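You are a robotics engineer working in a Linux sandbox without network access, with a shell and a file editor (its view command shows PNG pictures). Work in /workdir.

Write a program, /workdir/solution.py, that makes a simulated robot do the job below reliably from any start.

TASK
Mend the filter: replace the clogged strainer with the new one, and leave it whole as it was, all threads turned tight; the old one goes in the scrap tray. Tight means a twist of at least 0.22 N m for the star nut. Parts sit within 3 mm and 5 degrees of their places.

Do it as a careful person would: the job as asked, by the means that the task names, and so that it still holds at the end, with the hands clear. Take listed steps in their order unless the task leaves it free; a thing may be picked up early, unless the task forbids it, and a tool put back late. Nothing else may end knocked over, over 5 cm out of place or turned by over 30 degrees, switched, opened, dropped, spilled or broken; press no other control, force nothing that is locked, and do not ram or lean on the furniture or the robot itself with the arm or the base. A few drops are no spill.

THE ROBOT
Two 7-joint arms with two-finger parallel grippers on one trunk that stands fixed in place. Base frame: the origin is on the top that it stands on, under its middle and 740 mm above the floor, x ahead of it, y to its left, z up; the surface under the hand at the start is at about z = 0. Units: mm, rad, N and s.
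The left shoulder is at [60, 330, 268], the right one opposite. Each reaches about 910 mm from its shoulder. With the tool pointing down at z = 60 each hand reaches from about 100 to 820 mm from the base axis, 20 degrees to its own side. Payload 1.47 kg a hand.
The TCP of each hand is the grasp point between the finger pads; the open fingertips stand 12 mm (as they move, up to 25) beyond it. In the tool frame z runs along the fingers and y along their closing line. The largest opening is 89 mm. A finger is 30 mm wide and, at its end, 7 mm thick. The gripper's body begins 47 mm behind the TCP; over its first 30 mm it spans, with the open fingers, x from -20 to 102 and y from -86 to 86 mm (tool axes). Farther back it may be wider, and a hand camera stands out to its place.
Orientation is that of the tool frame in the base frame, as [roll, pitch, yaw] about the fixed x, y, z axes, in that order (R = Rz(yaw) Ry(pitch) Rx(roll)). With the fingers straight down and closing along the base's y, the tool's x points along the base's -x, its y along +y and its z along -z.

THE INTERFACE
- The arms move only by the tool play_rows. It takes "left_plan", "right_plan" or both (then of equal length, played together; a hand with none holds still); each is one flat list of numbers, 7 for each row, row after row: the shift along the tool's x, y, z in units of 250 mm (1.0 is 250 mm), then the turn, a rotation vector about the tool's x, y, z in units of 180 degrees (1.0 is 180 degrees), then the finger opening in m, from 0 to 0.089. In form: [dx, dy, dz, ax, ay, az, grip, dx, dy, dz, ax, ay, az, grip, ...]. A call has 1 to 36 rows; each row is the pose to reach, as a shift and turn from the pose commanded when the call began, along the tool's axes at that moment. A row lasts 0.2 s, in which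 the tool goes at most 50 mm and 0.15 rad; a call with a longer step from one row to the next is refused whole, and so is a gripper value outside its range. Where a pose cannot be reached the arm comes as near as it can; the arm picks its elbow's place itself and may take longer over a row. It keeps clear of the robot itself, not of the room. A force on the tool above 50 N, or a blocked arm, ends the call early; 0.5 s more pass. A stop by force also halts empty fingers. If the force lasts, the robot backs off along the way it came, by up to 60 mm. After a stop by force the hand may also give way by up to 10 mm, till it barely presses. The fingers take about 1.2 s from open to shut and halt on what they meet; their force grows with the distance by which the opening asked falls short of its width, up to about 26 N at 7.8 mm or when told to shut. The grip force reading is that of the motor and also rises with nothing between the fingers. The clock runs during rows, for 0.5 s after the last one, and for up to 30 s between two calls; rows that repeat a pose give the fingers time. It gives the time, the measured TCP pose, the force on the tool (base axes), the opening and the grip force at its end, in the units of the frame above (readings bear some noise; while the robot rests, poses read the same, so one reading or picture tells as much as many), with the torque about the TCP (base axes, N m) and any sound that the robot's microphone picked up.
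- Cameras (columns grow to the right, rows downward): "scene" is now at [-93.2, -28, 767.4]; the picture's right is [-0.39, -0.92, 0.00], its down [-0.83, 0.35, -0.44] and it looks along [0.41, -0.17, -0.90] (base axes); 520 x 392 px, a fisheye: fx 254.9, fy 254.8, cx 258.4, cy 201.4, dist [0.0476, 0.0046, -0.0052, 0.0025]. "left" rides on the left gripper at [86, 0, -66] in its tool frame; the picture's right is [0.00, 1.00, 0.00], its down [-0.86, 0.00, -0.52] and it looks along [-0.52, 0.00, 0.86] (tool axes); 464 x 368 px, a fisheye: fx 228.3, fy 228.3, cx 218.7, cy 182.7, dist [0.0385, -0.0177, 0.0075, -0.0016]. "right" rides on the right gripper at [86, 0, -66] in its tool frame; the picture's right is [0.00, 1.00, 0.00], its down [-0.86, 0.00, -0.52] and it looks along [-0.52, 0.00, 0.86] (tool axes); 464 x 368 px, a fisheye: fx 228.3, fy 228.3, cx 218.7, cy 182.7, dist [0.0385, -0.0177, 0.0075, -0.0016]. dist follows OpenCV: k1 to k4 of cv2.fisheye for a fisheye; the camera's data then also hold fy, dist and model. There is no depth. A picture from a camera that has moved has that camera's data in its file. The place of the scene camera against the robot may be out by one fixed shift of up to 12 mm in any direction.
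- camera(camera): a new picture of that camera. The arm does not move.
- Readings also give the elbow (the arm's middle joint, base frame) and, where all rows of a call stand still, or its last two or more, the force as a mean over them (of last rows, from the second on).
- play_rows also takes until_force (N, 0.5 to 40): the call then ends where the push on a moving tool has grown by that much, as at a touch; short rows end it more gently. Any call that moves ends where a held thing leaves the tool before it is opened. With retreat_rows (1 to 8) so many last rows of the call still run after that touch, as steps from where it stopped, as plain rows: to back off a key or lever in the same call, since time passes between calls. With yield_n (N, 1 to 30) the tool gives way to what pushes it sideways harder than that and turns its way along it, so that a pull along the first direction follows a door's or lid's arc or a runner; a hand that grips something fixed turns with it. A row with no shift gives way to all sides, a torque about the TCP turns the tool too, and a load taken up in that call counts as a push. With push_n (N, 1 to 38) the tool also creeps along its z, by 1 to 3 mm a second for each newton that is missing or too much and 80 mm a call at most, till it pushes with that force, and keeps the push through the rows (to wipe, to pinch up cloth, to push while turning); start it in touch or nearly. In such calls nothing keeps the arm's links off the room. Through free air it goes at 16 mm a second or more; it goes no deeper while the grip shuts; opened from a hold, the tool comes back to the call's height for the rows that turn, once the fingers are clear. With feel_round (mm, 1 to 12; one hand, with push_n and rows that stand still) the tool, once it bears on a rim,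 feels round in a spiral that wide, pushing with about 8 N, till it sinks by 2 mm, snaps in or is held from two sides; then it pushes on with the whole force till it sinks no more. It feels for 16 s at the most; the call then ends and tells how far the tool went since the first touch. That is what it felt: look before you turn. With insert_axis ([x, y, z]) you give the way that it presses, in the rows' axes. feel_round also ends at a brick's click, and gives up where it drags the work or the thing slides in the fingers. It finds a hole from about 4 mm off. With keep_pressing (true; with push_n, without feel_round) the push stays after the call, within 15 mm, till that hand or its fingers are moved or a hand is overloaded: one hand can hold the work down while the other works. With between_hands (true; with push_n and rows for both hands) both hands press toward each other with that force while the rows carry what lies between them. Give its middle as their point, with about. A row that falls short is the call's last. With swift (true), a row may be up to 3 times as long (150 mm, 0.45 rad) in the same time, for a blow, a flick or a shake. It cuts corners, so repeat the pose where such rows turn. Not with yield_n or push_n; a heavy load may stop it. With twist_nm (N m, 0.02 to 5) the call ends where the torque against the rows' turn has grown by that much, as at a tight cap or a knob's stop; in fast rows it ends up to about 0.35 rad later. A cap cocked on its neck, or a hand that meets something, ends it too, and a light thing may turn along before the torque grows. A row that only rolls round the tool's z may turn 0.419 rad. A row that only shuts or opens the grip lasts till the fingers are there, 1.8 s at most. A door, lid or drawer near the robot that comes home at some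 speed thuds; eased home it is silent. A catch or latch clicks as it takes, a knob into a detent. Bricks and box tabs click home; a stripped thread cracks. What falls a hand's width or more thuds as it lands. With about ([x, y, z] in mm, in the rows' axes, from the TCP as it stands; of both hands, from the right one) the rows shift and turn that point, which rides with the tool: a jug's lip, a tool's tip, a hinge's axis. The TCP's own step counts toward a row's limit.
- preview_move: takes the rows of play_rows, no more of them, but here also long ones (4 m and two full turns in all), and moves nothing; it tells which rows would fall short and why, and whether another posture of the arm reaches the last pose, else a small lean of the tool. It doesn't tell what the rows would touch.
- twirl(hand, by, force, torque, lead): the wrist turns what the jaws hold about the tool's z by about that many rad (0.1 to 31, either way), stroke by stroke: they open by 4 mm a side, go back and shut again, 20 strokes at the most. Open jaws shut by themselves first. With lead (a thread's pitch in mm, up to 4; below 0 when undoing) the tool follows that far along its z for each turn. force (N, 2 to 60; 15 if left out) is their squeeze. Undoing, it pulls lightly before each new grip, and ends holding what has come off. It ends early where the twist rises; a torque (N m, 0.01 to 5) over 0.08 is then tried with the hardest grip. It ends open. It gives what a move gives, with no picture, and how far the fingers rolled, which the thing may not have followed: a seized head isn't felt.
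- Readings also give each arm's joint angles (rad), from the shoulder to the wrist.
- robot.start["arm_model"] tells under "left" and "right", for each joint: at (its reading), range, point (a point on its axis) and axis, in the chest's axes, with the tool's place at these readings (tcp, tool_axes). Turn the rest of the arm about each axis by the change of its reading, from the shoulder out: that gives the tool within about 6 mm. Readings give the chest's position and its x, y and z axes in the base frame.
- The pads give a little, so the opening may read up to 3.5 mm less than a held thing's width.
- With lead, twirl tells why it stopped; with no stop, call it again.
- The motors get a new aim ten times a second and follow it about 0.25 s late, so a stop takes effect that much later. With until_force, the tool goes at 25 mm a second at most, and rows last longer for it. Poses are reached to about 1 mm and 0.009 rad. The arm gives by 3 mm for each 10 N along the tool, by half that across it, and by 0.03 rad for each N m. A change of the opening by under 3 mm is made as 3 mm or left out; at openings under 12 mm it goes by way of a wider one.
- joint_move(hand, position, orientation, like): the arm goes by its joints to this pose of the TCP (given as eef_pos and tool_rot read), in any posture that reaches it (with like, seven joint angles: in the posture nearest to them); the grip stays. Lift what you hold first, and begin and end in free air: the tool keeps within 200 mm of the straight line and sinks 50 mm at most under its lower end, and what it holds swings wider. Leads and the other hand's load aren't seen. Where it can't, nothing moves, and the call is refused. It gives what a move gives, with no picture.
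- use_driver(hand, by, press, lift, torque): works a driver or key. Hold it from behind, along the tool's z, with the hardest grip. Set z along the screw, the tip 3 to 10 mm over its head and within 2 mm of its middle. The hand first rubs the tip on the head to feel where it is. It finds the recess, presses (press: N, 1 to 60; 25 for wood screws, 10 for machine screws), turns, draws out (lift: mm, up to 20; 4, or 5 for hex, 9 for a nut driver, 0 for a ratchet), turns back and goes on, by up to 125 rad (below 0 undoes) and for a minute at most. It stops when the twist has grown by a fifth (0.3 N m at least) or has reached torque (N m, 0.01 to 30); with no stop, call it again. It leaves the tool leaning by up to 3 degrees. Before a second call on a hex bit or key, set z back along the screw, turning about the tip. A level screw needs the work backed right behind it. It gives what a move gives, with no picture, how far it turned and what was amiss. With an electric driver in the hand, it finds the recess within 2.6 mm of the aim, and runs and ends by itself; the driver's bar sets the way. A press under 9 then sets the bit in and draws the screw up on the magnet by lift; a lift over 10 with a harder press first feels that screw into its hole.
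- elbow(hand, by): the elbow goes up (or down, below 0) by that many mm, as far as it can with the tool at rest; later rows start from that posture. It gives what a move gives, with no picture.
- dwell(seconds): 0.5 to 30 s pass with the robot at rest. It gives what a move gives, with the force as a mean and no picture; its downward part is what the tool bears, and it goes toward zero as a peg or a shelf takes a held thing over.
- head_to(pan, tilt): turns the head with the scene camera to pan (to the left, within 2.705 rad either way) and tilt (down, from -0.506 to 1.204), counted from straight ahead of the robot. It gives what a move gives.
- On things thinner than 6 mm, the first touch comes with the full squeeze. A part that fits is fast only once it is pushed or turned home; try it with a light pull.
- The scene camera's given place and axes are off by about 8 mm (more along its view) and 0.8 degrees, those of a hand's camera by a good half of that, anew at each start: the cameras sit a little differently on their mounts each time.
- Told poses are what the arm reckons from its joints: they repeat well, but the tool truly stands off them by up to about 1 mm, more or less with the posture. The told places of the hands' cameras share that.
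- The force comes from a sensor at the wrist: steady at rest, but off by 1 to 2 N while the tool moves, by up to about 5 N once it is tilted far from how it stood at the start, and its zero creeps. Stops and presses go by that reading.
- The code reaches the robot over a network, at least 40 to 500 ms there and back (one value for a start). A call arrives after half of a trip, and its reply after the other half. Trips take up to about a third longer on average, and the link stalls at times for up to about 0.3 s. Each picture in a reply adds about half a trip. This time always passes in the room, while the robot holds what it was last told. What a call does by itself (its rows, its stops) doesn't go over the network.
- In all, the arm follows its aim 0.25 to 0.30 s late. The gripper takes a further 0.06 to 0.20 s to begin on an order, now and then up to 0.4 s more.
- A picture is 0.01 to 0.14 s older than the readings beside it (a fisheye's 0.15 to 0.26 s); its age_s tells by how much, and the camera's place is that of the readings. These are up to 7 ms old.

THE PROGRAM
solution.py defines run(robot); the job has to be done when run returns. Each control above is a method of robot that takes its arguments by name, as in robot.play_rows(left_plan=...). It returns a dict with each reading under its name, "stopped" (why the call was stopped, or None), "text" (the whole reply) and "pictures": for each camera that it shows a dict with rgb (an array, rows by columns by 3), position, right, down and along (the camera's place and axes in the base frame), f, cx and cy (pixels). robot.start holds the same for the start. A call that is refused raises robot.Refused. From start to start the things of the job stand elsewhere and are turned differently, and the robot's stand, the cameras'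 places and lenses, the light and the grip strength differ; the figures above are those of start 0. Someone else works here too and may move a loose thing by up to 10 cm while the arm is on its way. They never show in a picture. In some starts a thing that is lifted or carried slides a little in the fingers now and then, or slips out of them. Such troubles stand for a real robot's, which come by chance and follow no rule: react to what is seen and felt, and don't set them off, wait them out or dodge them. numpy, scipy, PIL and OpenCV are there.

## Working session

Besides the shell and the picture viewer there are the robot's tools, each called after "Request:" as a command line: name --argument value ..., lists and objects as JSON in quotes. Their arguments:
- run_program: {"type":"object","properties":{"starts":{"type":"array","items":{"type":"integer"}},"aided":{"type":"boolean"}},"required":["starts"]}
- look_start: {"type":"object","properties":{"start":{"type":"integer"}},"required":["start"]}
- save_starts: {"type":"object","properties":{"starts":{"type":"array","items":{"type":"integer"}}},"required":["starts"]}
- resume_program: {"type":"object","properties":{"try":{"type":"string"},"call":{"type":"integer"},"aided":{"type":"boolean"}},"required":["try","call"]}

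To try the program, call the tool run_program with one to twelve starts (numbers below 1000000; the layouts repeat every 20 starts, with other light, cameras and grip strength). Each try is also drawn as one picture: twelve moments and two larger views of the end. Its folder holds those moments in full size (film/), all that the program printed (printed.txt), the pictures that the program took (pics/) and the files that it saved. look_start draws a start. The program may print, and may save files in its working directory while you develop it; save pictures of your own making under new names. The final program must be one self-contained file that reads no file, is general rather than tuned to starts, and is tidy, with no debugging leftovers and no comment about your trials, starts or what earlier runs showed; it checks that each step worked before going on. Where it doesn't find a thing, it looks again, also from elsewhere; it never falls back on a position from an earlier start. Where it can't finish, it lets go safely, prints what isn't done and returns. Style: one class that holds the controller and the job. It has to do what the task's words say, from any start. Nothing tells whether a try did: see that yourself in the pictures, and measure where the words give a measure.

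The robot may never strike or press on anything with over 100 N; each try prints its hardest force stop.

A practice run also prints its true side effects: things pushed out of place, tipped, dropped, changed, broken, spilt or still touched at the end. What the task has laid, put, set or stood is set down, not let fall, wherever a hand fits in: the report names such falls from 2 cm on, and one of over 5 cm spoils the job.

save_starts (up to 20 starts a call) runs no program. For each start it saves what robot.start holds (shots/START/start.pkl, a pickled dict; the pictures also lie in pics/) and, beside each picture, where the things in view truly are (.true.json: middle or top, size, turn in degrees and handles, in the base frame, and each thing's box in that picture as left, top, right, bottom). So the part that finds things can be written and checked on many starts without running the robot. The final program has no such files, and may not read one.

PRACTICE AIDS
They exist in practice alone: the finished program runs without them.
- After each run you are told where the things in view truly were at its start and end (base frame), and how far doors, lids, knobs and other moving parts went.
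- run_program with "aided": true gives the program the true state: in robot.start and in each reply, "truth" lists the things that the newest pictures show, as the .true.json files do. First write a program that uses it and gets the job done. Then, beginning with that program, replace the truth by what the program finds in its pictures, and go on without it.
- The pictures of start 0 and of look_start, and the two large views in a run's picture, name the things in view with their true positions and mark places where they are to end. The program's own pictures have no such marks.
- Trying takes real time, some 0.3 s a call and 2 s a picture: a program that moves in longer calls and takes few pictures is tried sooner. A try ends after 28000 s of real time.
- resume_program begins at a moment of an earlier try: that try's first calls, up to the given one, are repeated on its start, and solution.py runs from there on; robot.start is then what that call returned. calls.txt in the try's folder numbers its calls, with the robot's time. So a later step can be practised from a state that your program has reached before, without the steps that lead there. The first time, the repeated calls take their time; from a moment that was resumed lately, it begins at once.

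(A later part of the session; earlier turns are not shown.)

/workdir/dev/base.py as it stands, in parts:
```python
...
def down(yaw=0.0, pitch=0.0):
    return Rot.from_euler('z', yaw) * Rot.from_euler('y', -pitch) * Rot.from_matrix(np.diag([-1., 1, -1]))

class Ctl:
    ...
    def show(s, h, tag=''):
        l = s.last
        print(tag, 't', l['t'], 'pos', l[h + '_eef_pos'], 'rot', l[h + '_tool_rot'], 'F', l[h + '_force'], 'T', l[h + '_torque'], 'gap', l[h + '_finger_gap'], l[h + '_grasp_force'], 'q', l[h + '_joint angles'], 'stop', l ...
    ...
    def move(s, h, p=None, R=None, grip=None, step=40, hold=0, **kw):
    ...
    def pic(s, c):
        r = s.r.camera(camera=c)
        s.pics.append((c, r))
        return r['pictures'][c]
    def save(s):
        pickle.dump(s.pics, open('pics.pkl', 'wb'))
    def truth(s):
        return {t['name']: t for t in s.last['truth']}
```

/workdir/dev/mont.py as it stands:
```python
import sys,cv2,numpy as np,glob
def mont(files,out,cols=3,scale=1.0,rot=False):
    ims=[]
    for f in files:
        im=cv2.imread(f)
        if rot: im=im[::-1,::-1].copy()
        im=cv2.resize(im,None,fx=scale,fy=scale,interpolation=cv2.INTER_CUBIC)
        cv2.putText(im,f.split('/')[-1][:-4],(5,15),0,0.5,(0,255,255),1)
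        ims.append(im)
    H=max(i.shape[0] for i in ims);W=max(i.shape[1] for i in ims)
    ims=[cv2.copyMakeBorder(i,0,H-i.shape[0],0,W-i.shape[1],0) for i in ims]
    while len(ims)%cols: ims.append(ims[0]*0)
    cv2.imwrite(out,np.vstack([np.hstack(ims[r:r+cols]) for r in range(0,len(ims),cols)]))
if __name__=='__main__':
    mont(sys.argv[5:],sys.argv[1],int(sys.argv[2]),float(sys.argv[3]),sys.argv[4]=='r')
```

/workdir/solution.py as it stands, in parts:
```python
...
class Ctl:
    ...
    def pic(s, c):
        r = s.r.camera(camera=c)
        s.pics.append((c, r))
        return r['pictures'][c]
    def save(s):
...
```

View /workdir/my/m1.png

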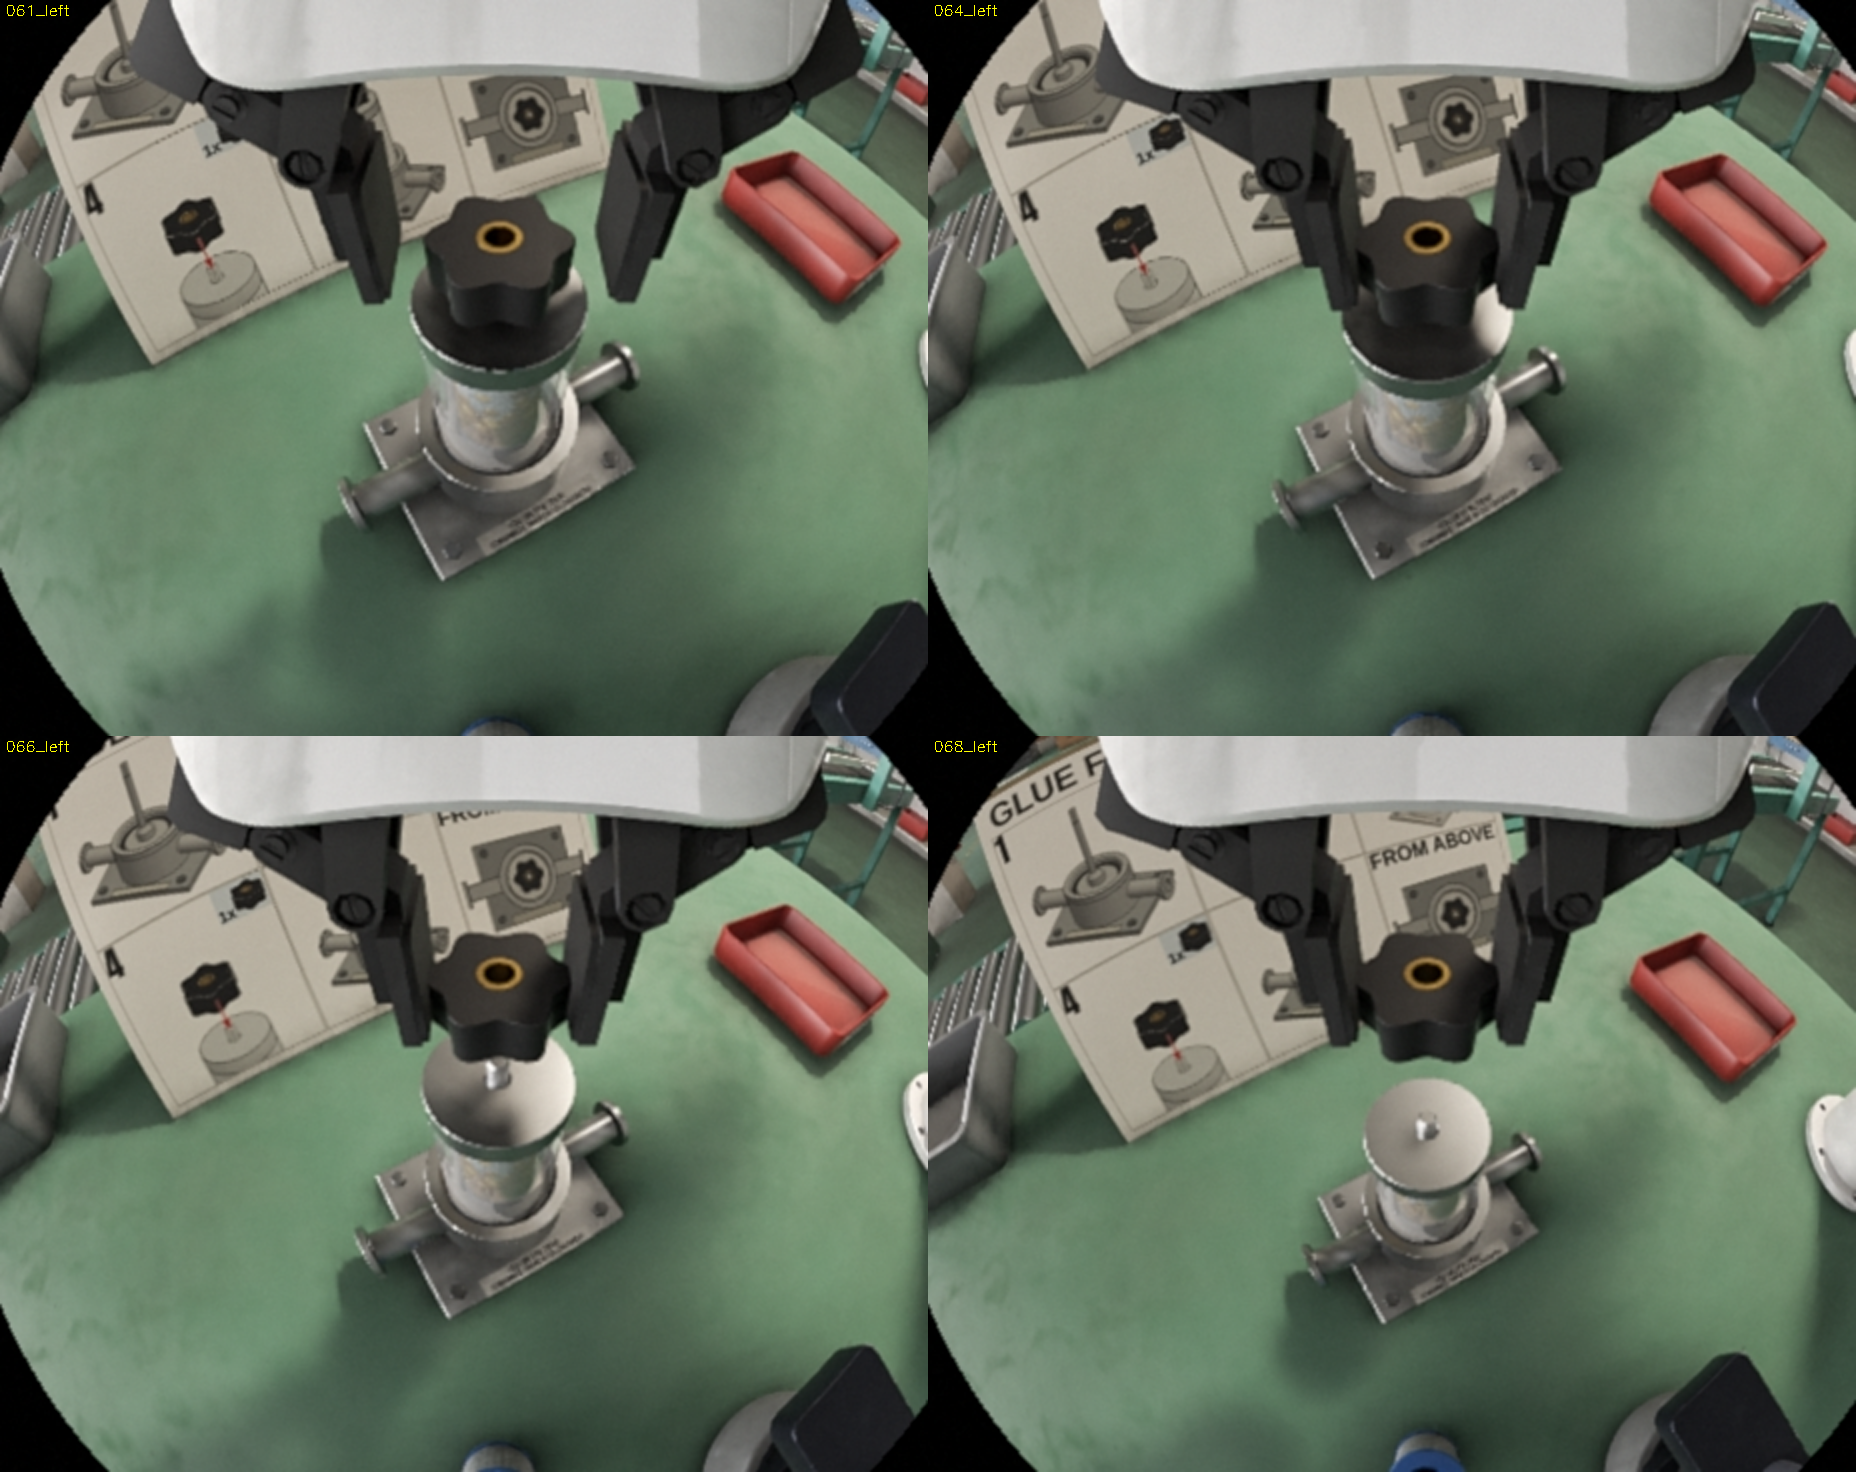

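```bash
cd /workdir; cat > dev/e4.py <<'EOF'
def tr(c, *names):
    t = c.truth()
    print('   truth', [(n, t[n]['centre'], t[n]['yaw'], t[n]['tilt']) for n in names if n in t])
def run(robot):
    c = Ctl(robot)
    h = 'left'
    c.grip[h] = 0
    for y in (4.5, 3, 1.5, 0):
        c.move(h, [240, 50, 230], down(y)); c.show(h)
    c.move(h, [330, 200, 230]); c.move(h, [330, 200, 40], hold=2); c.show(h); c.pic(h)
    c.move(h, [330, 200, 15], step=1, until_force=3); c.show(h, 'nut down'); print(c.last['text'].split('head pan')[1])
    c.move(h, grip=60, hold=3); c.pic(h); tr(c, 'star nut')
    c.move(h, [330, 200, 100], grip=80); c.pic(h); tr(c, 'star nut')
    c.move(h, [330, 200, 200])
    c.move(h, [240, 50, 200], hold=2); c.show(h); c.pic(h)
    c.move(h, [240, 50, 122], hold=2); c.show(h); c.pic(h)
    c.move(h, grip=0, hold=2); c.show(h); c.pic(h)
    for z in (124, 126, 128, 131, 135, 145, 180, 240):
        c.move(h, [240, 50, z], hold=3); c.show(h, 'lift'); tr(c, 'filter dome', 'clogged strainer')
    c.pic(h); tr(c, 'filter dome', 'clogged strainer')
    c.move(h, [230, 220, 240]); c.move(h, [230, 220, 95], hold=2); c.pic(h)
    c.move(h, [230, 220, 70], step=1, until_force=3); c.show(h, 'dome down')
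    c.move(h, grip=80, hold=3); c.pic(h); tr(c, 'filter dome')
    c.move(h, [230, 220, 200]); c.pic(h); tr(c, 'filter dome')
    c.move(h, [240, 50, 200], hold=2); c.pic(h)
    c.move(h, [240, 50, 112], grip=60, hold=2); c.show(h); c.pic(h)
    c.move(h, grip=0, hold=2); c.show(h); c.pic(h)
    for z in (114, 116, 118, 121, 125, 135, 180, 240):
        c.move(h, [240, 50, z], hold=3); c.show(h, 'lift'); tr(c, 'clogged strainer')
    c.pic(h); tr(c, 'clogged strainer')
    c.move(h, [300, -150, 240]); c.move(h, [300, -150, 85], hold=2); c.pic(h)
    c.move(h, [300, -150, 60], step=1, until_force=3); c.show(h, 'old down')
    c.move(h, grip=70, hold=3); c.pic(h)
    c.move(h, [300, -150, 200]); c.pic(h)
    for p, R in (([240, 50, 200], down(0)), ([240, 50, 170], down(0)), ([326, 50, 170], down(0)), ([300, 50, 200], down(0)), ([170, 50, 200], down(0)), ([170, 50, 150], down(0)), ([170, 50, 60], down(0, 0.1)), ([170, 50, 200], down(0))):
        c.move(h, p, R, hold=2); c.show(h); c.pic(h)
    c.save()
EOF
cat dev/base.py dev/e4.py > solution.py
```

```text
(no output)
```

Request:
resume_program --try "runs/005_start0" --call 53 --aided true

```text
start 0: the program ran to its end; ended at 352 s after 75 calls; force stops 0; side effects: none; picture: runs/006_start0/film.png
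truly, at the start (base frame, mm): strainer middle [101.0, 130.0, 36.0], turned -90.0 degrees; filter dome middle [240.0, 50.0, 85.0], turned -90.0 degrees; star nut middle [240.0, 50.0, 139.0], turned -90.0 degrees; clogged strainer middle [240.0, 50.0, 76.0], turned -90.0 degrees; scrap top [270.0, -310.0, 4.0], turned -90.0 degrees; leaflet middle [512.0, 32.0, 133.0], turned -89.0 degrees; scrap tray middle [270.0, -310.0, 18.0], turned -90.0 degrees
truly, at the end (base frame, mm): strainer middle [101.0, 130.0, 36.0], turned -90.0 degrees; filter dome middle [231.0, 220.0, 45.0], turned -90.0 degrees; star nut middle [330.0, 200.0, 9.0], turned 89.0 degrees; clogged strainer middle [300.0, -150.0, 36.0], turned -90.0 degrees; scrap top [270.0, -310.0, 4.0], turned -90.0 degrees; leaflet middle [512.0, 32.0, 133.0], turned -89.0 degrees; scrap tray middle [270.0, -310.0, 18.0], turned -90.0 degrees
5, -0.5] T [-0.06, -0.04, -0.01] gap 38.0 26.1 q [1.012, -0.328, -0.01, 2.662, -0.005, 0.806, -2.133] stop None
   truth [('clogged strainer', [240.0, 50.0, 99.0], -90.0, 0)]
lift t 323.2 pos [239.0, 50.2, 179.3] rot [-3.142, 0.0, -3.138] F [-0.5, -0.3, -0.2] T [0.07, -0.09, 0.0] gap 38.0 25.7 q [1.011, -0.414, -0.007, 2.59, -0.003, 0.965, -2.133] stop None
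   truth [('clogged strainer', [240.0, 50.0, 144.0], -90.0, 0)]
lift t 324.9 pos [238.9, 49.9, 239.3] rot [-3.142, 0.0, -3.138] F [-0.1, 0.2, 0.2] T [-0.02, -0.02, -0.01] gap 38.0 26.0 q [1.009, -0.48, -0.005, 2.463, -0.003, 1.159, -2.133] stop None
   truth [('clogged strainer', [240.0, 50.0, 204.0], -90.0, 0)]
   truth [('clogged strainer', [240.0, 50.0, 204.0], -90.0, 0)]
old down t 333.6 pos [298.4, -149.9, 71.4] rot [-3.142, 0.0, -3.138] F [-0.2, -0.4, 0.5] T [0.04, -0.06, 0.01] gap 38.0 25.7 q [1.051, 0.422, 0.063, 1.962, -0.038, 0.757, -2.002] stop stopped in row 17 (left hand): the force on the tool changed by as much as was asked; the commanded pose now lies on the row's line, as far along as the tool got
 t 340.4 pos [240.8, 50.2, 198.9] rot [-3.141, 0.0, 3.138] F [-0.5, -0.1, -0.1] T [0.04, -0.1, 0.0] gap 70.0 0.2 q [0.981, -0.436, 0.016, 2.548, 0.007, 1.03, -2.154] stop None
 t 341.8 pos [240.4, 50.3, 169.6] rot [3.14, 0.0, 3.138] F [-0.2, 0.0, 0.3] T [0.02, -0.04, 0.01] gap 70.0 0.1 q [0.981, -0.394, 0.017, 2.606, 0.007, 0.932, -2.154] stop None
 t 343.6 pos [326.5, 49.7, 169.6] rot [3.14, 0.0, 3.138] F [-0.5, 0.1, -0.2] T [-0.01, -0.09, -0.01] gap 70.0 0.1 q [0.904, -0.202, -0.091, 2.433, -0.024, 0.909, -2.314] stop None
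 t 345.0 pos [300.2, 50.0, 199.4] rot [-3.141, 0.0, 3.138] F [0.0, 0.3, -0.1] T [-0.02, -0.01, -0.01] gap 70.0 0.0 q [0.922, -0.305, -0.056, 2.438, -0.021, 1.009, -2.265] stop None
 t 346.9 pos [170.8, 50.3, 199.7] rot [-3.141, 0.0, 3.138] F [-0.6, 0.2, 0.0] T [0.0, -0.11, -0.01] gap 70.0 0.0 q [1.051, -0.571, 0.133, 2.637, 0.08, 1.072, -2.021] stop None
 t 348.5 pos [170.0, 49.8, 149.3] rot [3.14, 0.0, 3.138] F [-0.5, 0.1, 0.1] T [0.0, -0.08, 0.0] gap 70.0 0.0 q [1.052, -0.489, 0.145, 2.735, 0.086, 0.894, -2.019] stop None
 t 350.3 pos [170.2, 49.8, 59.3] rot [-3.141, 0.101, 3.14] F [-0.2, 0.5, 0.1] T [-0.05, -0.03, -0.02] gap 70.0 0.1 q [0.984, -0.243, 0.276, 2.869, -0.066, 0.475, -1.834] stop None
 t 352.3 pos [170.5, 50.1, 199.5] rot [3.141, 0.002, 3.14] F [-0.3, 0.0, 0.0] T [0.02, -0.07, 0.0] gap 70.0 0.1 q [1.054, -0.569, 0.131, 2.639, 0.079, 1.07, -2.018] stop None
```

```bash
cd /workdir; ls runs; cut -c1-175 runs/006_start0/printed.txt | head -52; ls runs/006_start0/pics/*.png | wc -l; python3 dev/mont.py my/m1.png 4 1 r $(ls runs/006_start0/pics/*_left.png | tail -24 | head -12);  python3 dev/mont.py my/m2.png 4 1 r $(ls runs/006_start0/pics/*_left.png | tail -12)
```

```text
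002_start1
003_start0
004_start0
005_start0
006_start0
 t 257.6 pos [239.7, 49.7, 230.1] rot [3.142, 0.002, 1.358] F [-0.4, 0.1, 0.0] T [0.01, -0.07, 0.0] gap 40.0 25.4 q [0.016, -0.724, 0.815, 2.45, 0.531, 1.279, 1.878] stop None
 t 260.5 pos [239.5, 49.4, 229.6] rot [-3.14, 0.002, -0.141] F [0.0, 0.4, -0.4] T [-0.04, -0.01, 0.01] gap 40.0 26.1 q [0.354, -0.559, 0.562, 2.468, 0.311, 1.18, 0.579] stop N
 t 263.3 pos [239.9, 49.4, 230.0] rot [-3.14, 0.0, -1.636] F [-0.9, 0.2, -0.1] T [-0.01, -0.14, 0.01] gap 40.0 25.8 q [0.665, -0.492, 0.297, 2.478, 0.152, 1.14, -0.771] stop N
 t 266.1 pos [240.1, 49.8, 230.4] rot [-3.138, -0.002, -3.137] F [0.0, -0.3, -0.3] T [0.07, -0.02, 0.0] gap 40.0 26.1 q [0.951, -0.471, 0.04, 2.482, 0.024, 1.129, -2.157] stop
 t 270.0 pos [329.8, 200.5, 40.7] rot [3.142, 0.0, -3.138] F [-0.1, 0.3, -0.2] T [-0.03, -0.04, 0.01] gap 40.0 26.1 q [0.777, -0.155, -0.36, 2.854, -0.129, 0.438, -2.601] stop
nut down t 273.6 pos [329.9, 199.7, 28.4] rot [3.142, 0.0, -3.138] F [-0.4, 0.1, 0.5] T [0.01, -0.07, 0.01] gap 40.0 26.0 q [0.791, -0.099, -0.365, 2.855, -0.096, 0.382, -2.62
, tilt: [-0.398, 1.11]
stopped in row 14 (left hand): the force on the tool changed by as much as was asked; the commanded pose now lies on the row's line, as far along as the tool got
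   truth [('star nut', [330.0, 200.0, 9.0], 89.0, 0)]
   truth [('star nut', [330.0, 200.0, 9.0], 89.0, 0)]
 t 280.1 pos [239.1, 50.2, 199.6] rot [3.142, 0.0, -3.138] F [-0.5, 0.3, 0.1] T [-0.03, -0.08, 0.0] gap 80.0 0.1 q [0.955, -0.442, 0.044, 2.548, 0.021, 1.033, -2.155] stop Non
 t 281.6 pos [239.8, 50.5, 121.6] rot [3.142, 0.0, -3.138] F [-0.5, 0.3, 0.2] T [-0.02, -0.09, 0.01] gap 80.0 0.1 q [0.953, -0.297, 0.047, 2.679, 0.021, 0.759, -2.155] stop No
 t 283.6 pos [239.8, 50.4, 121.8] rot [3.142, 0.0, -3.138] F [-0.4, 0.5, 0.5] T [0.01, -0.13, 0.01] gap 56.0 25.3 q [0.953, -0.298, 0.047, 2.679, 0.021, 0.759, -2.155] stop No
lift t 285.2 pos [239.9, 50.4, 123.3] rot [3.142, 0.0, -3.138] F [-0.6, 0.0, -1.1] T [0.03, -0.11, 0.01] gap 56.0 25.7 q [0.953, -0.302, 0.047, 2.677, 0.021, 0.766, -2.155] st
   truth [('filter dome', [240.0, 50.0, 87.0], -90.0, 0), ('clogged strainer', [240.0, 50.0, 76.0], -90.0, 0)]
lift t 286.7 pos [239.8, 50.5, 125.3] rot [3.142, 0.0, -3.138] F [-0.4, 0.5, -1.7] T [-0.06, -0.07, 0.0] gap 56.0 25.7 q [0.953, -0.307, 0.047, 2.674, 0.021, 0.773, -2.155] st
   truth [('filter dome', [240.0, 50.0, 89.0], -90.0, 0), ('clogged strainer', [240.0, 50.0, 76.0], -90.0, 0)]
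lift t 288.1 pos [239.8, 50.2, 127.3] rot [3.142, 0.0, -3.138] F [-0.5, 0.4, -1.2] T [-0.03, -0.09, 0.0] gap 56.0 25.3 q [0.953, -0.311, 0.047, 2.672, 0.021, 0.78, -2.155] sto
   truth [('filter dome', [240.0, 50.0, 91.0], -90.0, 0), ('clogged strainer', [240.0, 50.0, 76.0], -90.0, 0)]
lift t 289.6 pos [239.8, 50.5, 129.9] rot [3.142, 0.0, -3.138] F [-0.4, -0.1, -1.5] T [0.04, -0.06, 0.01] gap 56.0 25.6 q [0.953, -0.318, 0.047, 2.669, 0.021, 0.791, -2.155] s
   truth [('filter dome', [240.0, 51.0, 93.0], -90.0, 0), ('clogged strainer', [240.0, 50.0, 76.0], -90.0, 0)]
lift t 291.0 pos [239.6, 50.5, 134.6] rot [3.142, 0.0, -3.138] F [-0.9, 0.3, -1.5] T [-0.04, -0.14, 0.01] gap 56.0 25.5 q [0.953, -0.328, 0.047, 2.663, 0.021, 0.806, -2.155] s
   truth [('filter dome', [240.0, 51.0, 98.0], -90.0, 0), ('clogged strainer', [240.0, 50.0, 76.0], -90.0, 0)]
lift t 292.4 pos [239.5, 50.8, 145.0] rot [3.142, 0.0, -3.138] F [-0.6, -0.1, -1.5] T [0.03, -0.1, -0.01] gap 56.0 25.8 q [0.953, -0.353, 0.047, 2.648, 0.021, 0.845, -2.155] s
   truth [('filter dome', [240.0, 51.0, 108.0], -90.0, 0), ('clogged strainer', [240.0, 50.0, 76.0], -90.0, 0)]
lift t 293.8 pos [239.4, 50.4, 179.8] rot [3.142, 0.0, -3.138] F [-0.4, -0.2, -1.3] T [0.05, -0.07, 0.0] gap 56.0 25.9 q [0.953, -0.415, 0.045, 2.588, 0.023, 0.967, -2.157] st
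   truth [('filter dome', [239.0, 50.0, 143.0], -90.0, 0), ('clogged strainer', [240.0, 50.0, 76.0], -90.0, 0)]
lift t 295.5 pos [239.5, 50.4, 240.0] rot [3.142, 0.0, -3.138] F [-0.3, 0.0, -1.4] T [0.0, -0.06, 0.0] gap 56.0 25.5 q [0.951, -0.48, 0.042, 2.461, 0.021, 1.161, -2.157] stop 
   truth [('filter dome', [240.0, 50.0, 203.0], -90.0, 0), ('clogged strainer', [240.0, 50.0, 76.0], -90.0, 0)]
   truth [('filter dome', [240.0, 50.0, 203.0], -90.0, 0), ('clogged strainer', [240.0, 50.0, 76.0], -90.0, 0)]
dome down t 303.3 pos [230.8, 220.5, 82.0] rot [3.142, 0.0, -3.138] F [-0.2, -0.3, 0.3] T [0.02, -0.06, 0.0] gap 56.0 25.4 q [0.754, -0.819, -0.278, 3.131, -0.276, 0.829, -2.3
   truth [('filter dome', [231.0, 220.0, 45.0], -90.0, 0)]
   truth [('filter dome', [231.0, 220.0, 45.0], -90.0, 0)]
 t 310.8 pos [238.5, 49.6, 111.1] rot [-3.142, 0.0, -3.138] F [-0.3, 0.1, 0.4] T [0.0, -0.05, 0.0] gap 59.5 0.0 q [1.014, -0.271, -0.01, 2.691, -0.005, 0.721, -2.131] stop Non
 t 312.8 pos [238.5, 49.5, 111.3] rot [-3.142, 0.0, -3.138] F [-0.4, 0.0, 0.5] T [0.0, -0.05, 0.0] gap 38.0 26.3 q [1.014, -0.272, -0.01, 2.693, -0.005, 0.721, -2.133] stop No
lift t 314.4 pos [238.6, 49.8, 113.4] rot [-3.142, 0.0, -3.138] F [-0.7, 0.2, -0.3] T [-0.01, -0.11, -0.01] gap 38.0 26.1 q [1.014, -0.276, -0.01, 2.69, -0.005, 0.728, -2.131]
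   truth [('clogged strainer', [240.0, 50.0, 78.0], -90.0, 0)]
lift t 315.8 pos [238.6, 49.5, 115.0] rot [-3.142, 0.0, -3.138] F [-0.2, 0.1, -0.3] T [0.0, -0.04, -0.01] gap 38.0 25.8 q [1.014, -0.281, -0.01, 2.688, -0.005, 0.735, -2.131] 
   truth [('clogged strainer', [240.0, 50.0, 80.0], -90.0, 0)]
lift t 317.3 pos [238.6, 49.6, 118.3] rot [-3.142, 0.0, -3.138] F [-0.5, -0.2, -0.2] T [0.04, -0.09, -0.01] gap 38.0 25.8 q [1.014, -0.288, -0.01, 2.684, -0.005, 0.745, -2.131
   truth [('clogged strainer', [240.0, 50.0, 83.0], -90.0, 0)]
lift t 318.7 pos [238.5, 49.7, 120.9] rot [-3.142, 0.0, -3.138] F [-0.7, -0.3, -0.3] T [0.06, -0.11, 0.0] gap 38.0 25.7 q [1.014, -0.297, -0.01, 2.681, -0.005, 0.756, -2.131] 
   truth [('clogged strainer', [240.0, 50.0, 86.0], -90.0, 0)]
lift t 320.1 pos [239.2, 49.7, 124.6] rot [-3.142, 0.0, -3.138] F [-0.6, -0.4, -0.7] T [0.07, -0.1, 0.0] gap 38.0 25.6 q [1.012, -0.304, -0.01, 2.674, -0.005, 0.77, -2.133] st
   truth [('clogged strainer', [241.0, 50.0, 89.0], -90.0, 0)]
lift t 321.6 pos [239.0, 49.7, 134.6] rot [-3.142, 0.0, -3.138] F [-0.1, 0.5, -0.5] T [-0.06, -0.04, -0.01] gap 38.0 26.1 q [1.012, -0.328, -0.01, 2.662, -0.005, 0.806, -2.133
   truth [('clogged strainer', [240.0, 50.0, 99.0], -90.0, 0)]
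lift t 323.2 pos [239.0, 50.2, 179.3] rot [-3.142, 0.0, -3.138] F [-0.5, -0.3, -0.2] T [0.07, -0.09, 0.0] gap 38.0 25.7 q [1.011, -0.414, -0.007, 2.59, -0.003, 0.965, -2.133] 
   truth [('clogged strainer', [240.0, 50.0, 144.0], -90.0, 0)]
lift t 324.9 pos [238.9, 49.9, 239.3] rot [-3.142, 0.0, -3.138] F [-0.1, 0.2, 0.2] T [-0.02, -0.02, -0.01] gap 38.0 26.0 q [1.009, -0.48, -0.005, 2.463, -0.003, 1.159, -2.133]
   truth [('clogged strainer', [240.0, 50.0, 204.0], -90.0, 0)]
   truth [('clogged strainer', [240.0, 50.0, 204.0], -90.0, 0)]
26
```

View /workdir/my/m1.png

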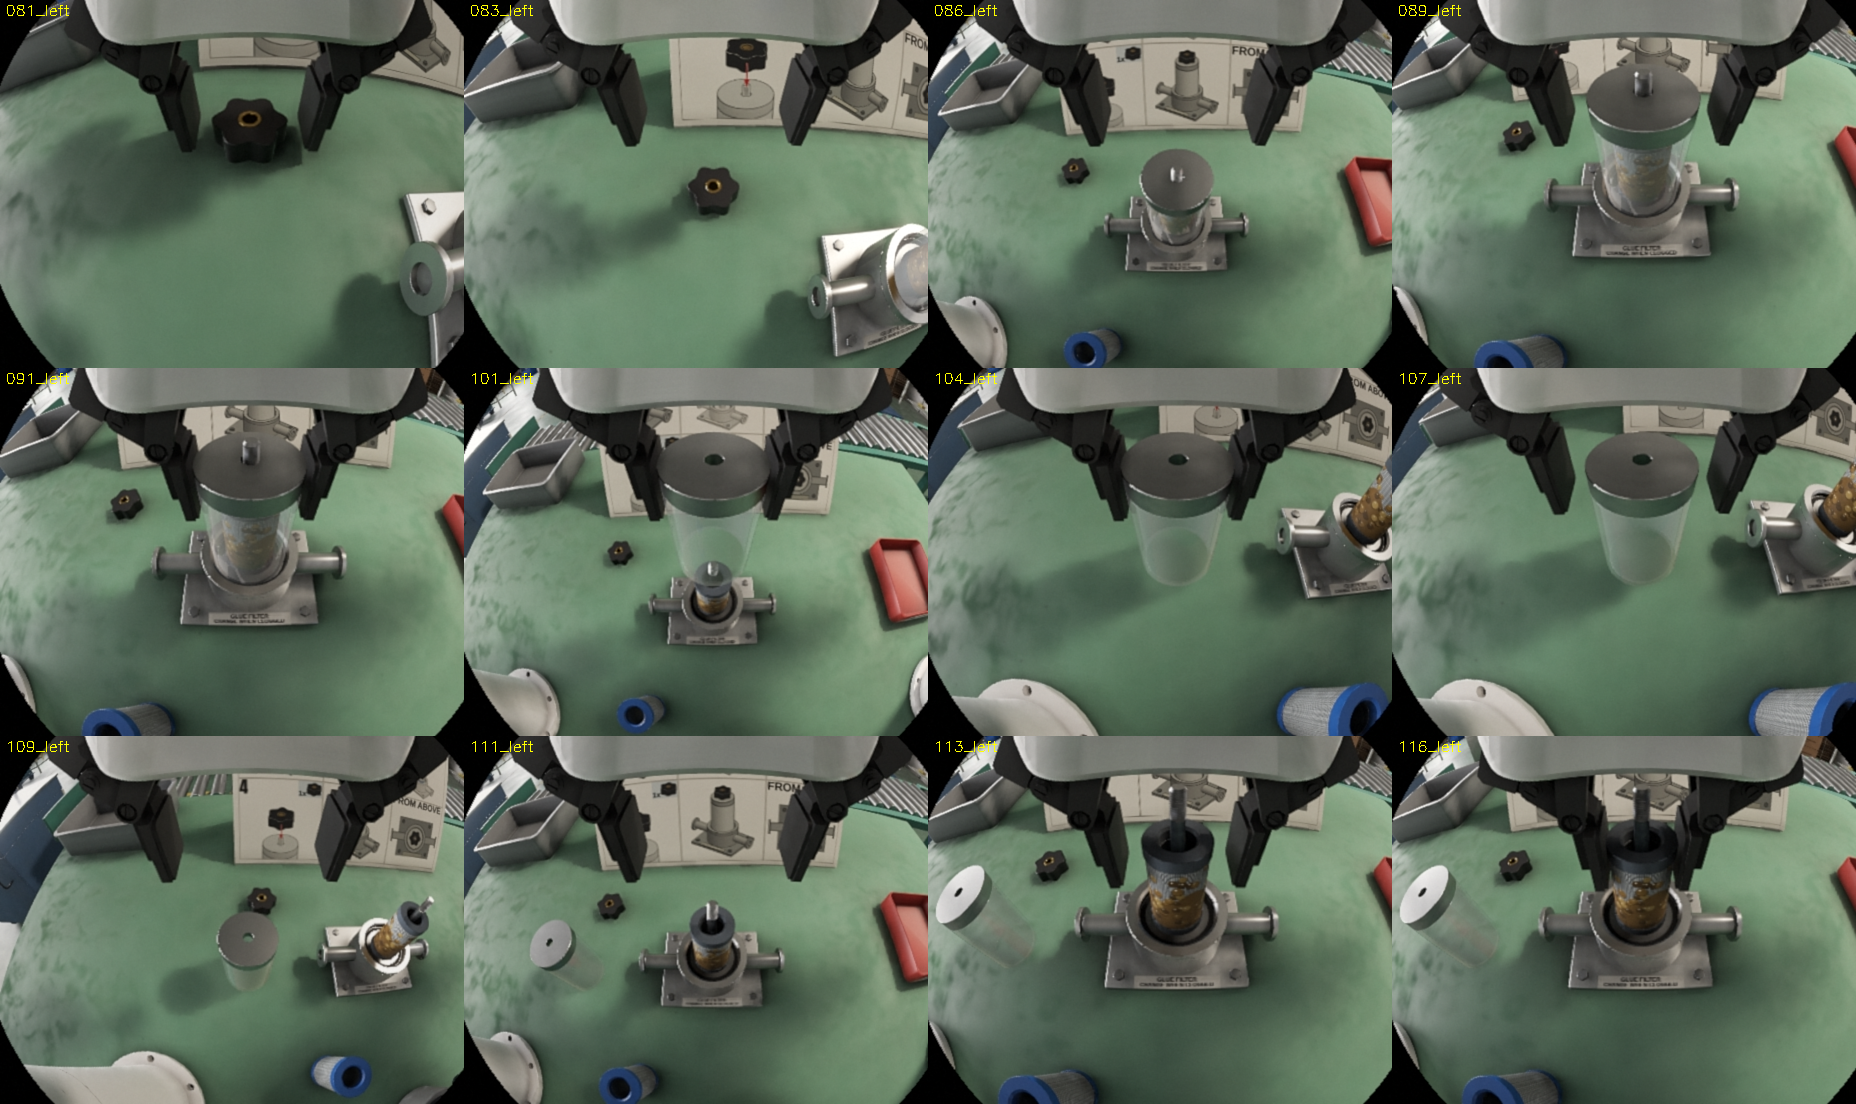

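View /workdir/my/m2.png

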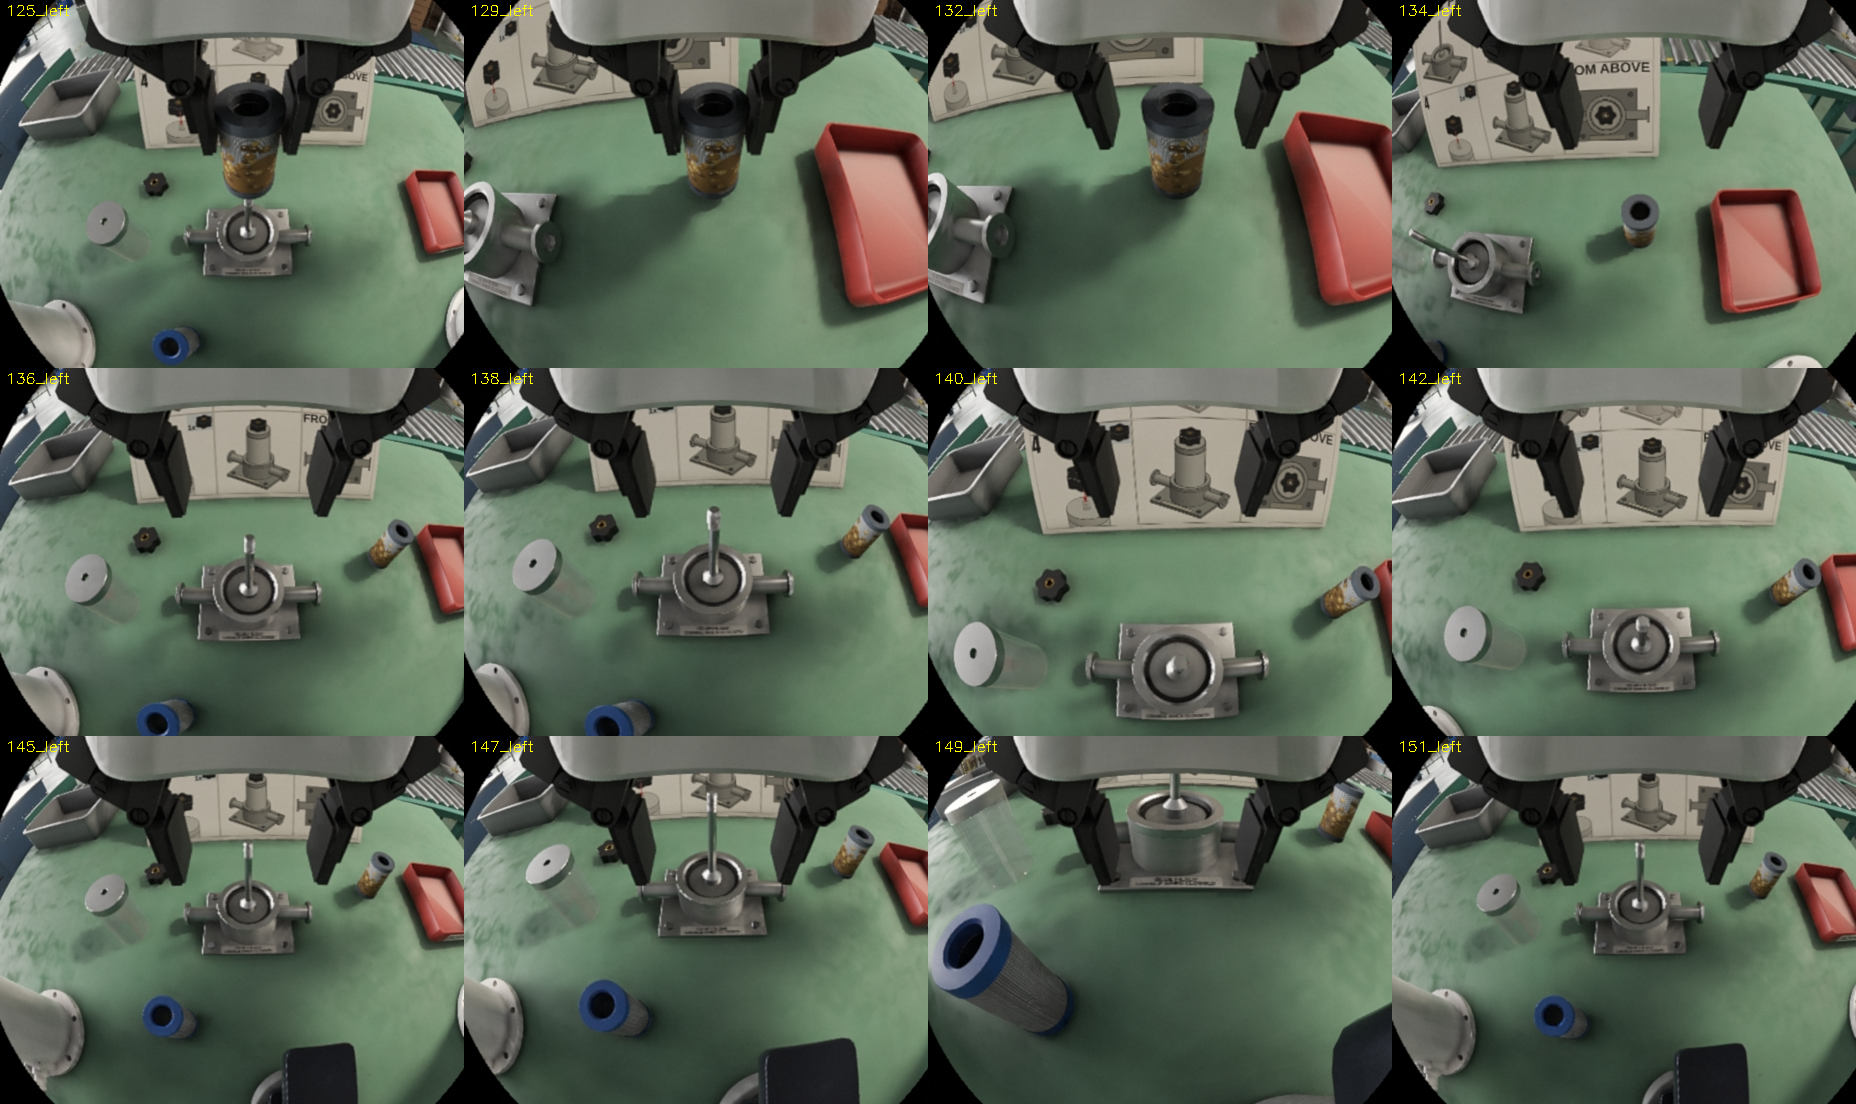

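```bash
cd /workdir; tail -2 runs/006_start0/calls.txt; cat > dev/base2.py <<'EOF'
import numpy as np, cv2, pickle, json
from scipy.spatial.transform import Rotation as Rot
DOWN = Rot.from_matrix(np.diag([-1., 1, -1]))
def down(yaw=0.0, pitch=0.0):
    return Rot.from_euler('z', yaw) * Rot.from_euler('y', -pitch) * DOWN
class Ctl:
    def __init__(s, robot):
        s.r = robot; s.last = robot.start
        s.grip = {h: s.last[h + '_finger_gap'] if s.last[h + '_grasp_force'] < 5 else 0 for h in ('left', 'right')}
        s.pics = []
    def pose(s, h):
        return np.array(s.last[h + '_eef_pos'], float), Rot.from_euler('xyz', s.last[h + '_tool_rot'])
    def show(s, h, tag='', q=False):
        l = s.last
        print(tag, 't', l['t'], l[h + '_eef_pos'], l[h + '_tool_rot'], 'F', l.get(h + '_mean force', l[h + '_force']), 'T', l[h + '_torque'], 'gap', l[h + '_finger_gap'], l[h + '_grasp_force'], l[h + '_joint angles'] if q else '', (l['stopped'] or '')[:70])
    def extra(s):
        print('   >>', s.last['text'].split('head pan')[1].split('\n', 1)[1:])
    def play(s, h, rows, **kw):
        plan = []
        for d, rv, g in rows:
            plan += list(np.array(d) / 250) + list(np.array(rv) / np.pi) + [g / 1000]
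        s.last = s.r.play_rows(**{h + '_plan': [float(x) for x in plan]}, **kw)
        return s.last
    def move(s, h, p=None, R=None, grip=None, step=45, hold=0, **kw):
        if grip is not None: s.grip[h] = grip
        for _ in range(4):
            p0, R0 = s.pose(h)
            d = np.zeros(3) if p is None else R0.inv().apply(np.array(p) - p0)
            rv = np.zeros(3) if R is None else (R0.inv() * R).as_rotvec()
            n = max(1, int(np.ceil(max(np.linalg.norm(d) / step, np.linalg.norm(rv) / 0.14))))
            m = min(n, 36 - hold)
            s.play(h, [(d * i / n, rv * i / n, s.grip[h]) for i in list(range(1, m + 1)) + [m] * hold], **kw)
            if m == n or s.last['stopped']: break
        return s.last
    def shift(s, h, d, **kw):
        return s.move(h, s.pose(h)[0] + d, **kw)
    def settle(s, h, p, R, n=4, verbose=False):
        for i in range(n):
            s.move(h, p, R)
            p0, R0 = s.pose(h)
            e, a = p0 - p, (R0 * R.inv()).as_rotvec()
            if verbose: print('   settle', i, e.round(2), (a * 1000).round(1))
            if np.linalg.norm(e[:2]) < 0.3 and np.linalg.norm(a[:2]) < 0.003 and not verbose: break
    def pic(s, c, tag=''):
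        r = s.r.camera(camera=c)
        s.last = r
        s.pics.append((c, tag, r))
        return r['pictures'][c]
    def save(s):
        pickle.dump(s.pics, open('pics.pkl', 'wb'))
    def tr(s, *names):
        t = {t['name']: t for t in s.last['truth']}
        print('   truth', [(n, t[n]['centre'], t[n]['yaw'], t[n]['tilt']) for n in names if n in t])
    def preview(s, h, wps):
        p0, R0 = s.pose(h); plan = []
        for p, R in wps:
            plan += list(R0.inv().apply(np.array(p) - p0) / 250) + list((R0.inv() * R).as_rotvec() / np.pi) + [0.07]
        return s.r.preview_move(**{h + '_plan': [float(x) for x in plan]})
EOF
cat > dev/e5.py <<'EOF'
def run(robot):
    c = Ctl(robot)
    h = 'left'
    for xy in ((204, 370), (151, 225), (228, 285), (254, 355), (101, 130)):
        for yaw in (0, 1.57):
            r = c.preview(h, [((*xy, 200), down(yaw)), ((*xy, 72), down(yaw))])
            print('L', xy, yaw, {k: v for k, v in r.items() if k not in ('truth', 'pictures', 'text')} if xy[0] == 101 else '', r['text'][:400].replace('\n', ' | '))
    c.move(h, [101, 130, 200], down(0)); c.pic(h)
    c.settle(h, np.array([101, 130, 110.]), down(0), verbose=True); c.pic(h)
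    c.move(h, [101, 130, 72]); c.show(h, q=True); c.move(h, grip=0, hold=1); c.show(h); c.pic(h)
    c.move(h, [101, 130, 230]); c.pic(h)
    for off in (0, 3, 5):
        c.settle(h, np.array([240 + off, 50, 225.]), down(0), verbose=off == 0)
        c.shift(h, [0, 0, -85], step=20, until_force=4); c.show(h, 'str off %s' % off)
        c.shift(h, [0, 0, -35], step=1.5, until_force=6); c.show(h, 'str off %s' % off); c.tr('strainer')
        if off == 0: c.pic(h)
        if off < 5: c.shift(h, [0, 0, 112], step=30)
    c.move(h, grip=60, hold=1); c.tr('strainer'); c.pic(h); c.tr('strainer')
    c.shift(h, [0, 0, 100], grip=80)
    c.move(h, [231, 220, 200]); c.settle(h, np.array([231, 220, 130.]), down(0)); c.pic(h)
    c.shift(h, [0, 0, -48]); c.move(h, grip=0, hold=1); c.show(h); c.pic(h)
    c.shift(h, [0, 0, 160])
    for off in (0, 1, 2, 3, 0):
        c.settle(h, np.array([240 + off, 50, 235.]), down(0)); c.tr('filter dome')
        c.shift(h, [0, 0, -85], step=20, until_force=4); c.show(h, 'dome off %s' % off)
        c.shift(h, [0, 0, -35], step=1.5, until_force=6); c.show(h, 'dome off %s' % off); c.tr('filter dome', 'strainer')
        c.pic(h)
        if off == 3: c.shift(h, [0, 0, 100], step=30)
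        elif len(c.pics) < 12: c.shift(h, [0, 0, 100], step=30)
    c.save()
EOF
cat dev/base2.py dev/e5.py > solution.py
```

```text
127 352.3 s play_rows
128 352.4 s camera
```

Request:
resume_program --try "runs/006_start0" --call 128 --aided true

```text
start 0: the program crashed; ended at 355 s after 12 calls; force stops 0; side effects: none; picture: runs/007_start0/film.png
truly, at the start (base frame, mm): strainer middle [101.0, 130.0, 36.0], turned -90.0 degrees; filter dome middle [240.0, 50.0, 85.0], turned -90.0 degrees; star nut middle [240.0, 50.0, 139.0], turned -90.0 degrees; clogged strainer middle [240.0, 50.0, 76.0], turned -90.0 degrees; scrap top [270.0, -310.0, 4.0], turned -90.0 degrees; leaflet middle [512.0, 32.0, 133.0], turned -89.0 degrees; scrap tray middle [270.0, -310.0, 18.0], turned -90.0 degrees
truly, at the end (base frame, mm): strainer middle [101.0, 130.0, 36.0], turned -90.0 degrees; filter dome middle [231.0, 220.0, 45.0], turned -90.0 degrees; star nut middle [330.0, 200.0, 9.0], turned 89.0 degrees; clogged strainer middle [300.0, -150.0, 36.0], turned -90.0 degrees; scrap top [270.0, -310.0, 4.0], turned -90.0 degrees; scrap tray middle [270.0, -310.0, 18.0], turned -90.0 degrees; leaflet middle [512.0, 32.0, 133.0], turned -89.0 degrees
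L (204, 370) 0  left hand would fall short: row 1, 2 (row 1: the arm would meet the robot's body; short by 108.0 mm and 0.0 rad; no clear posture reaches the last pose from here; it does with the tool turned by [-0.192, 0.192, 0.0] rad about the base axes)
L (204, 370) 1.57  left hand would fall short: row 1, 2 (row 1: the arm would meet the robot's body; short by 98.0 mm and 0.489 rad; no clear posture reaches the last pose from here; it does with the tool turned by [-0.262, 0.0, 0.0] rad about the base axes)
L (151, 225) 0  left hand would fall short: row 2 (row 2: joint 2, 4 at its end (1 is at the shoulder); short by 28.0 mm and 0.0 rad; another posture of the arm reaches the last pose)
L (151, 225) 1.57  left hand would fall short: row 2 (row 2: joint 2, 4 at its end (1 is at the shoulder); short by 28.0 mm and 0.0 rad; another posture of the arm reaches the last pose)
L (228, 285) 0  left hand would fall short: row 2 (row 2: the arm would meet the robot's body; short by 48.0 mm and 0.0 rad; no clear posture reaches the last pose from here; it does with the tool turned by [-0.192, 0.192, 0.0] rad about the base axes)
L (228, 285) 1.57  every row is in reach
L (254, 355) 0  every row is in reach
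L (254, 355) 1.57  every row is in reach
L (101, 130) 0 {'stopped': None, 'every row is in reach': ''} every row is in reach
L (101, 130) 1.57 {'stopped': None, 'every row is in reach': ''} every row is in reach
Traceback (most recent call last):
  File "solution.py", line 67, in run
    c.settle(h, np.array([101, 130, 110.]), down(0), verbose=True); c.pic(h)
    ~~~~~~~~^^^^^^^^^^^^^^^^^^^^^^^^^^^^^^^^^^^^^^^^^^^^^^^^^^^^^^
  File "solution.py", line 39, in settle
    s.move(h, p, R)
    ~~~~~~^^^^^^^^^
  File "solution.py", line 27, in move
    p0, R0 = s.pose(h)
             ~~~~~~^^^
  File "solution.py", line 12, in pose
    return np.array(s.last[h + '_eef_pos'], float), Rot.from_euler('xyz', s.last[h + '_tool_rot'])
                    ~~~~~~^^^^^^^^^^^^^^^^
KeyError: 'left_eef_pos'
```

```bash
cd /workdir; cut -c1-520 $(ls -d runs/* | tail -1)/printed.txt | head -24
```

```text
L (204, 370) 0  left hand would fall short: row 1, 2 (row 1: the arm would meet the robot's body; short by 108.0 mm and 0.0 rad; no clear posture reaches the last pose from here; it does with the tool turned by [-0.192, 0.192, 0.0] rad about the base axes)
L (204, 370) 1.57  left hand would fall short: row 1, 2 (row 1: the arm would meet the robot's body; short by 98.0 mm and 0.489 rad; no clear posture reaches the last pose from here; it does with the tool turned by [-0.262, 0.0, 0.0] rad about the base axes)
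L (151, 225) 0  left hand would fall short: row 2 (row 2: joint 2, 4 at its end (1 is at the shoulder); short by 28.0 mm and 0.0 rad; another posture of the arm reaches the last pose)
L (151, 225) 1.57  left hand would fall short: row 2 (row 2: joint 2, 4 at its end (1 is at the shoulder); short by 28.0 mm and 0.0 rad; another posture of the arm reaches the last pose)
L (228, 285) 0  left hand would fall short: row 2 (row 2: the arm would meet the robot's body; short by 48.0 mm and 0.0 rad; no clear posture reaches the last pose from here; it does with the tool turned by [-0.192, 0.192, 0.0] rad about the base axes)
L (228, 285) 1.57  every row is in reach
L (254, 355) 0  every row is in reach
L (254, 355) 1.57  every row is in reach
L (101, 130) 0 {'stopped': None, 'every row is in reach': ''} every row is in reach
L (101, 130) 1.57 {'stopped': None, 'every row is in reach': ''} every row is in reach
Traceback (most recent call last):
  File "solution.py", line 67, in run
    c.settle(h, np.array([101, 130, 110.]), down(0), verbose=True); c.pic(h)
    ~~~~~~~~^^^^^^^^^^^^^^^^^^^^^^^^^^^^^^^^^^^^^^^^^^^^^^^^^^^^^^
  File "solution.py", line 39, in settle
    s.move(h, p, R)
    ~~~~~~^^^^^^^^^
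  File "solution.py", line 27, in move
    p0, R0 = s.pose(h)
             ~~~~~~^^^
```

```bash
cd /workdir; python3 - <<'EOF'
s=open('dev/base2.py').read()
s=s.replace("        s.last = r\n        s.pics.append((c, tag, r))","        s.last = dict(s.last, truth=r.get('truth'))\n        s.pics.append((c, tag, r, {k: v for k, v in s.last.items() if k != 'pictures'}))")
open('dev/base2.py','w').write(s)
s=open('dev/e5.py').read()
a=s.index("    for xy in"); b=s.index("    c.move(h, [101, 130, 200]")
s=s[:a]+'''    for xy in ((204, 370), (151, 225), (228, 285), (254, 355)):
        for yaw in (0, 1.57, 2.5, 3.1):
            r = c.preview(h, [((300, 200, 230), down(yaw)), ((*xy, 130), down(yaw)), ((*xy, 72), down(yaw))])
            print('L', xy, yaw, r['text'][:300].replace('\\n', ' | '))
    c.move(h, [330, 450, 380], down(0.7)); c.show(h, q=True)
    for xy in ((204, 370), (151, 225), (228, 285), (254, 355)):
        for yaw, pit in ((0, 0), (-1.57, 0), (1.3, 0.4)):
            r = c.preview('right', [((*xy, 130), down(yaw, pit)), ((*xy, 72), down(yaw, pit))])
            print('R', xy, yaw, r['text'][:300].replace('\\n', ' | '))
    c.move(h, [300, 130, 250], down(0))
'''+s[b:]
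open('dev/e5.py','w').write(s)
EOF
cat dev/base2.py dev/e5.py > solution.py
```

```text
(no output)
```

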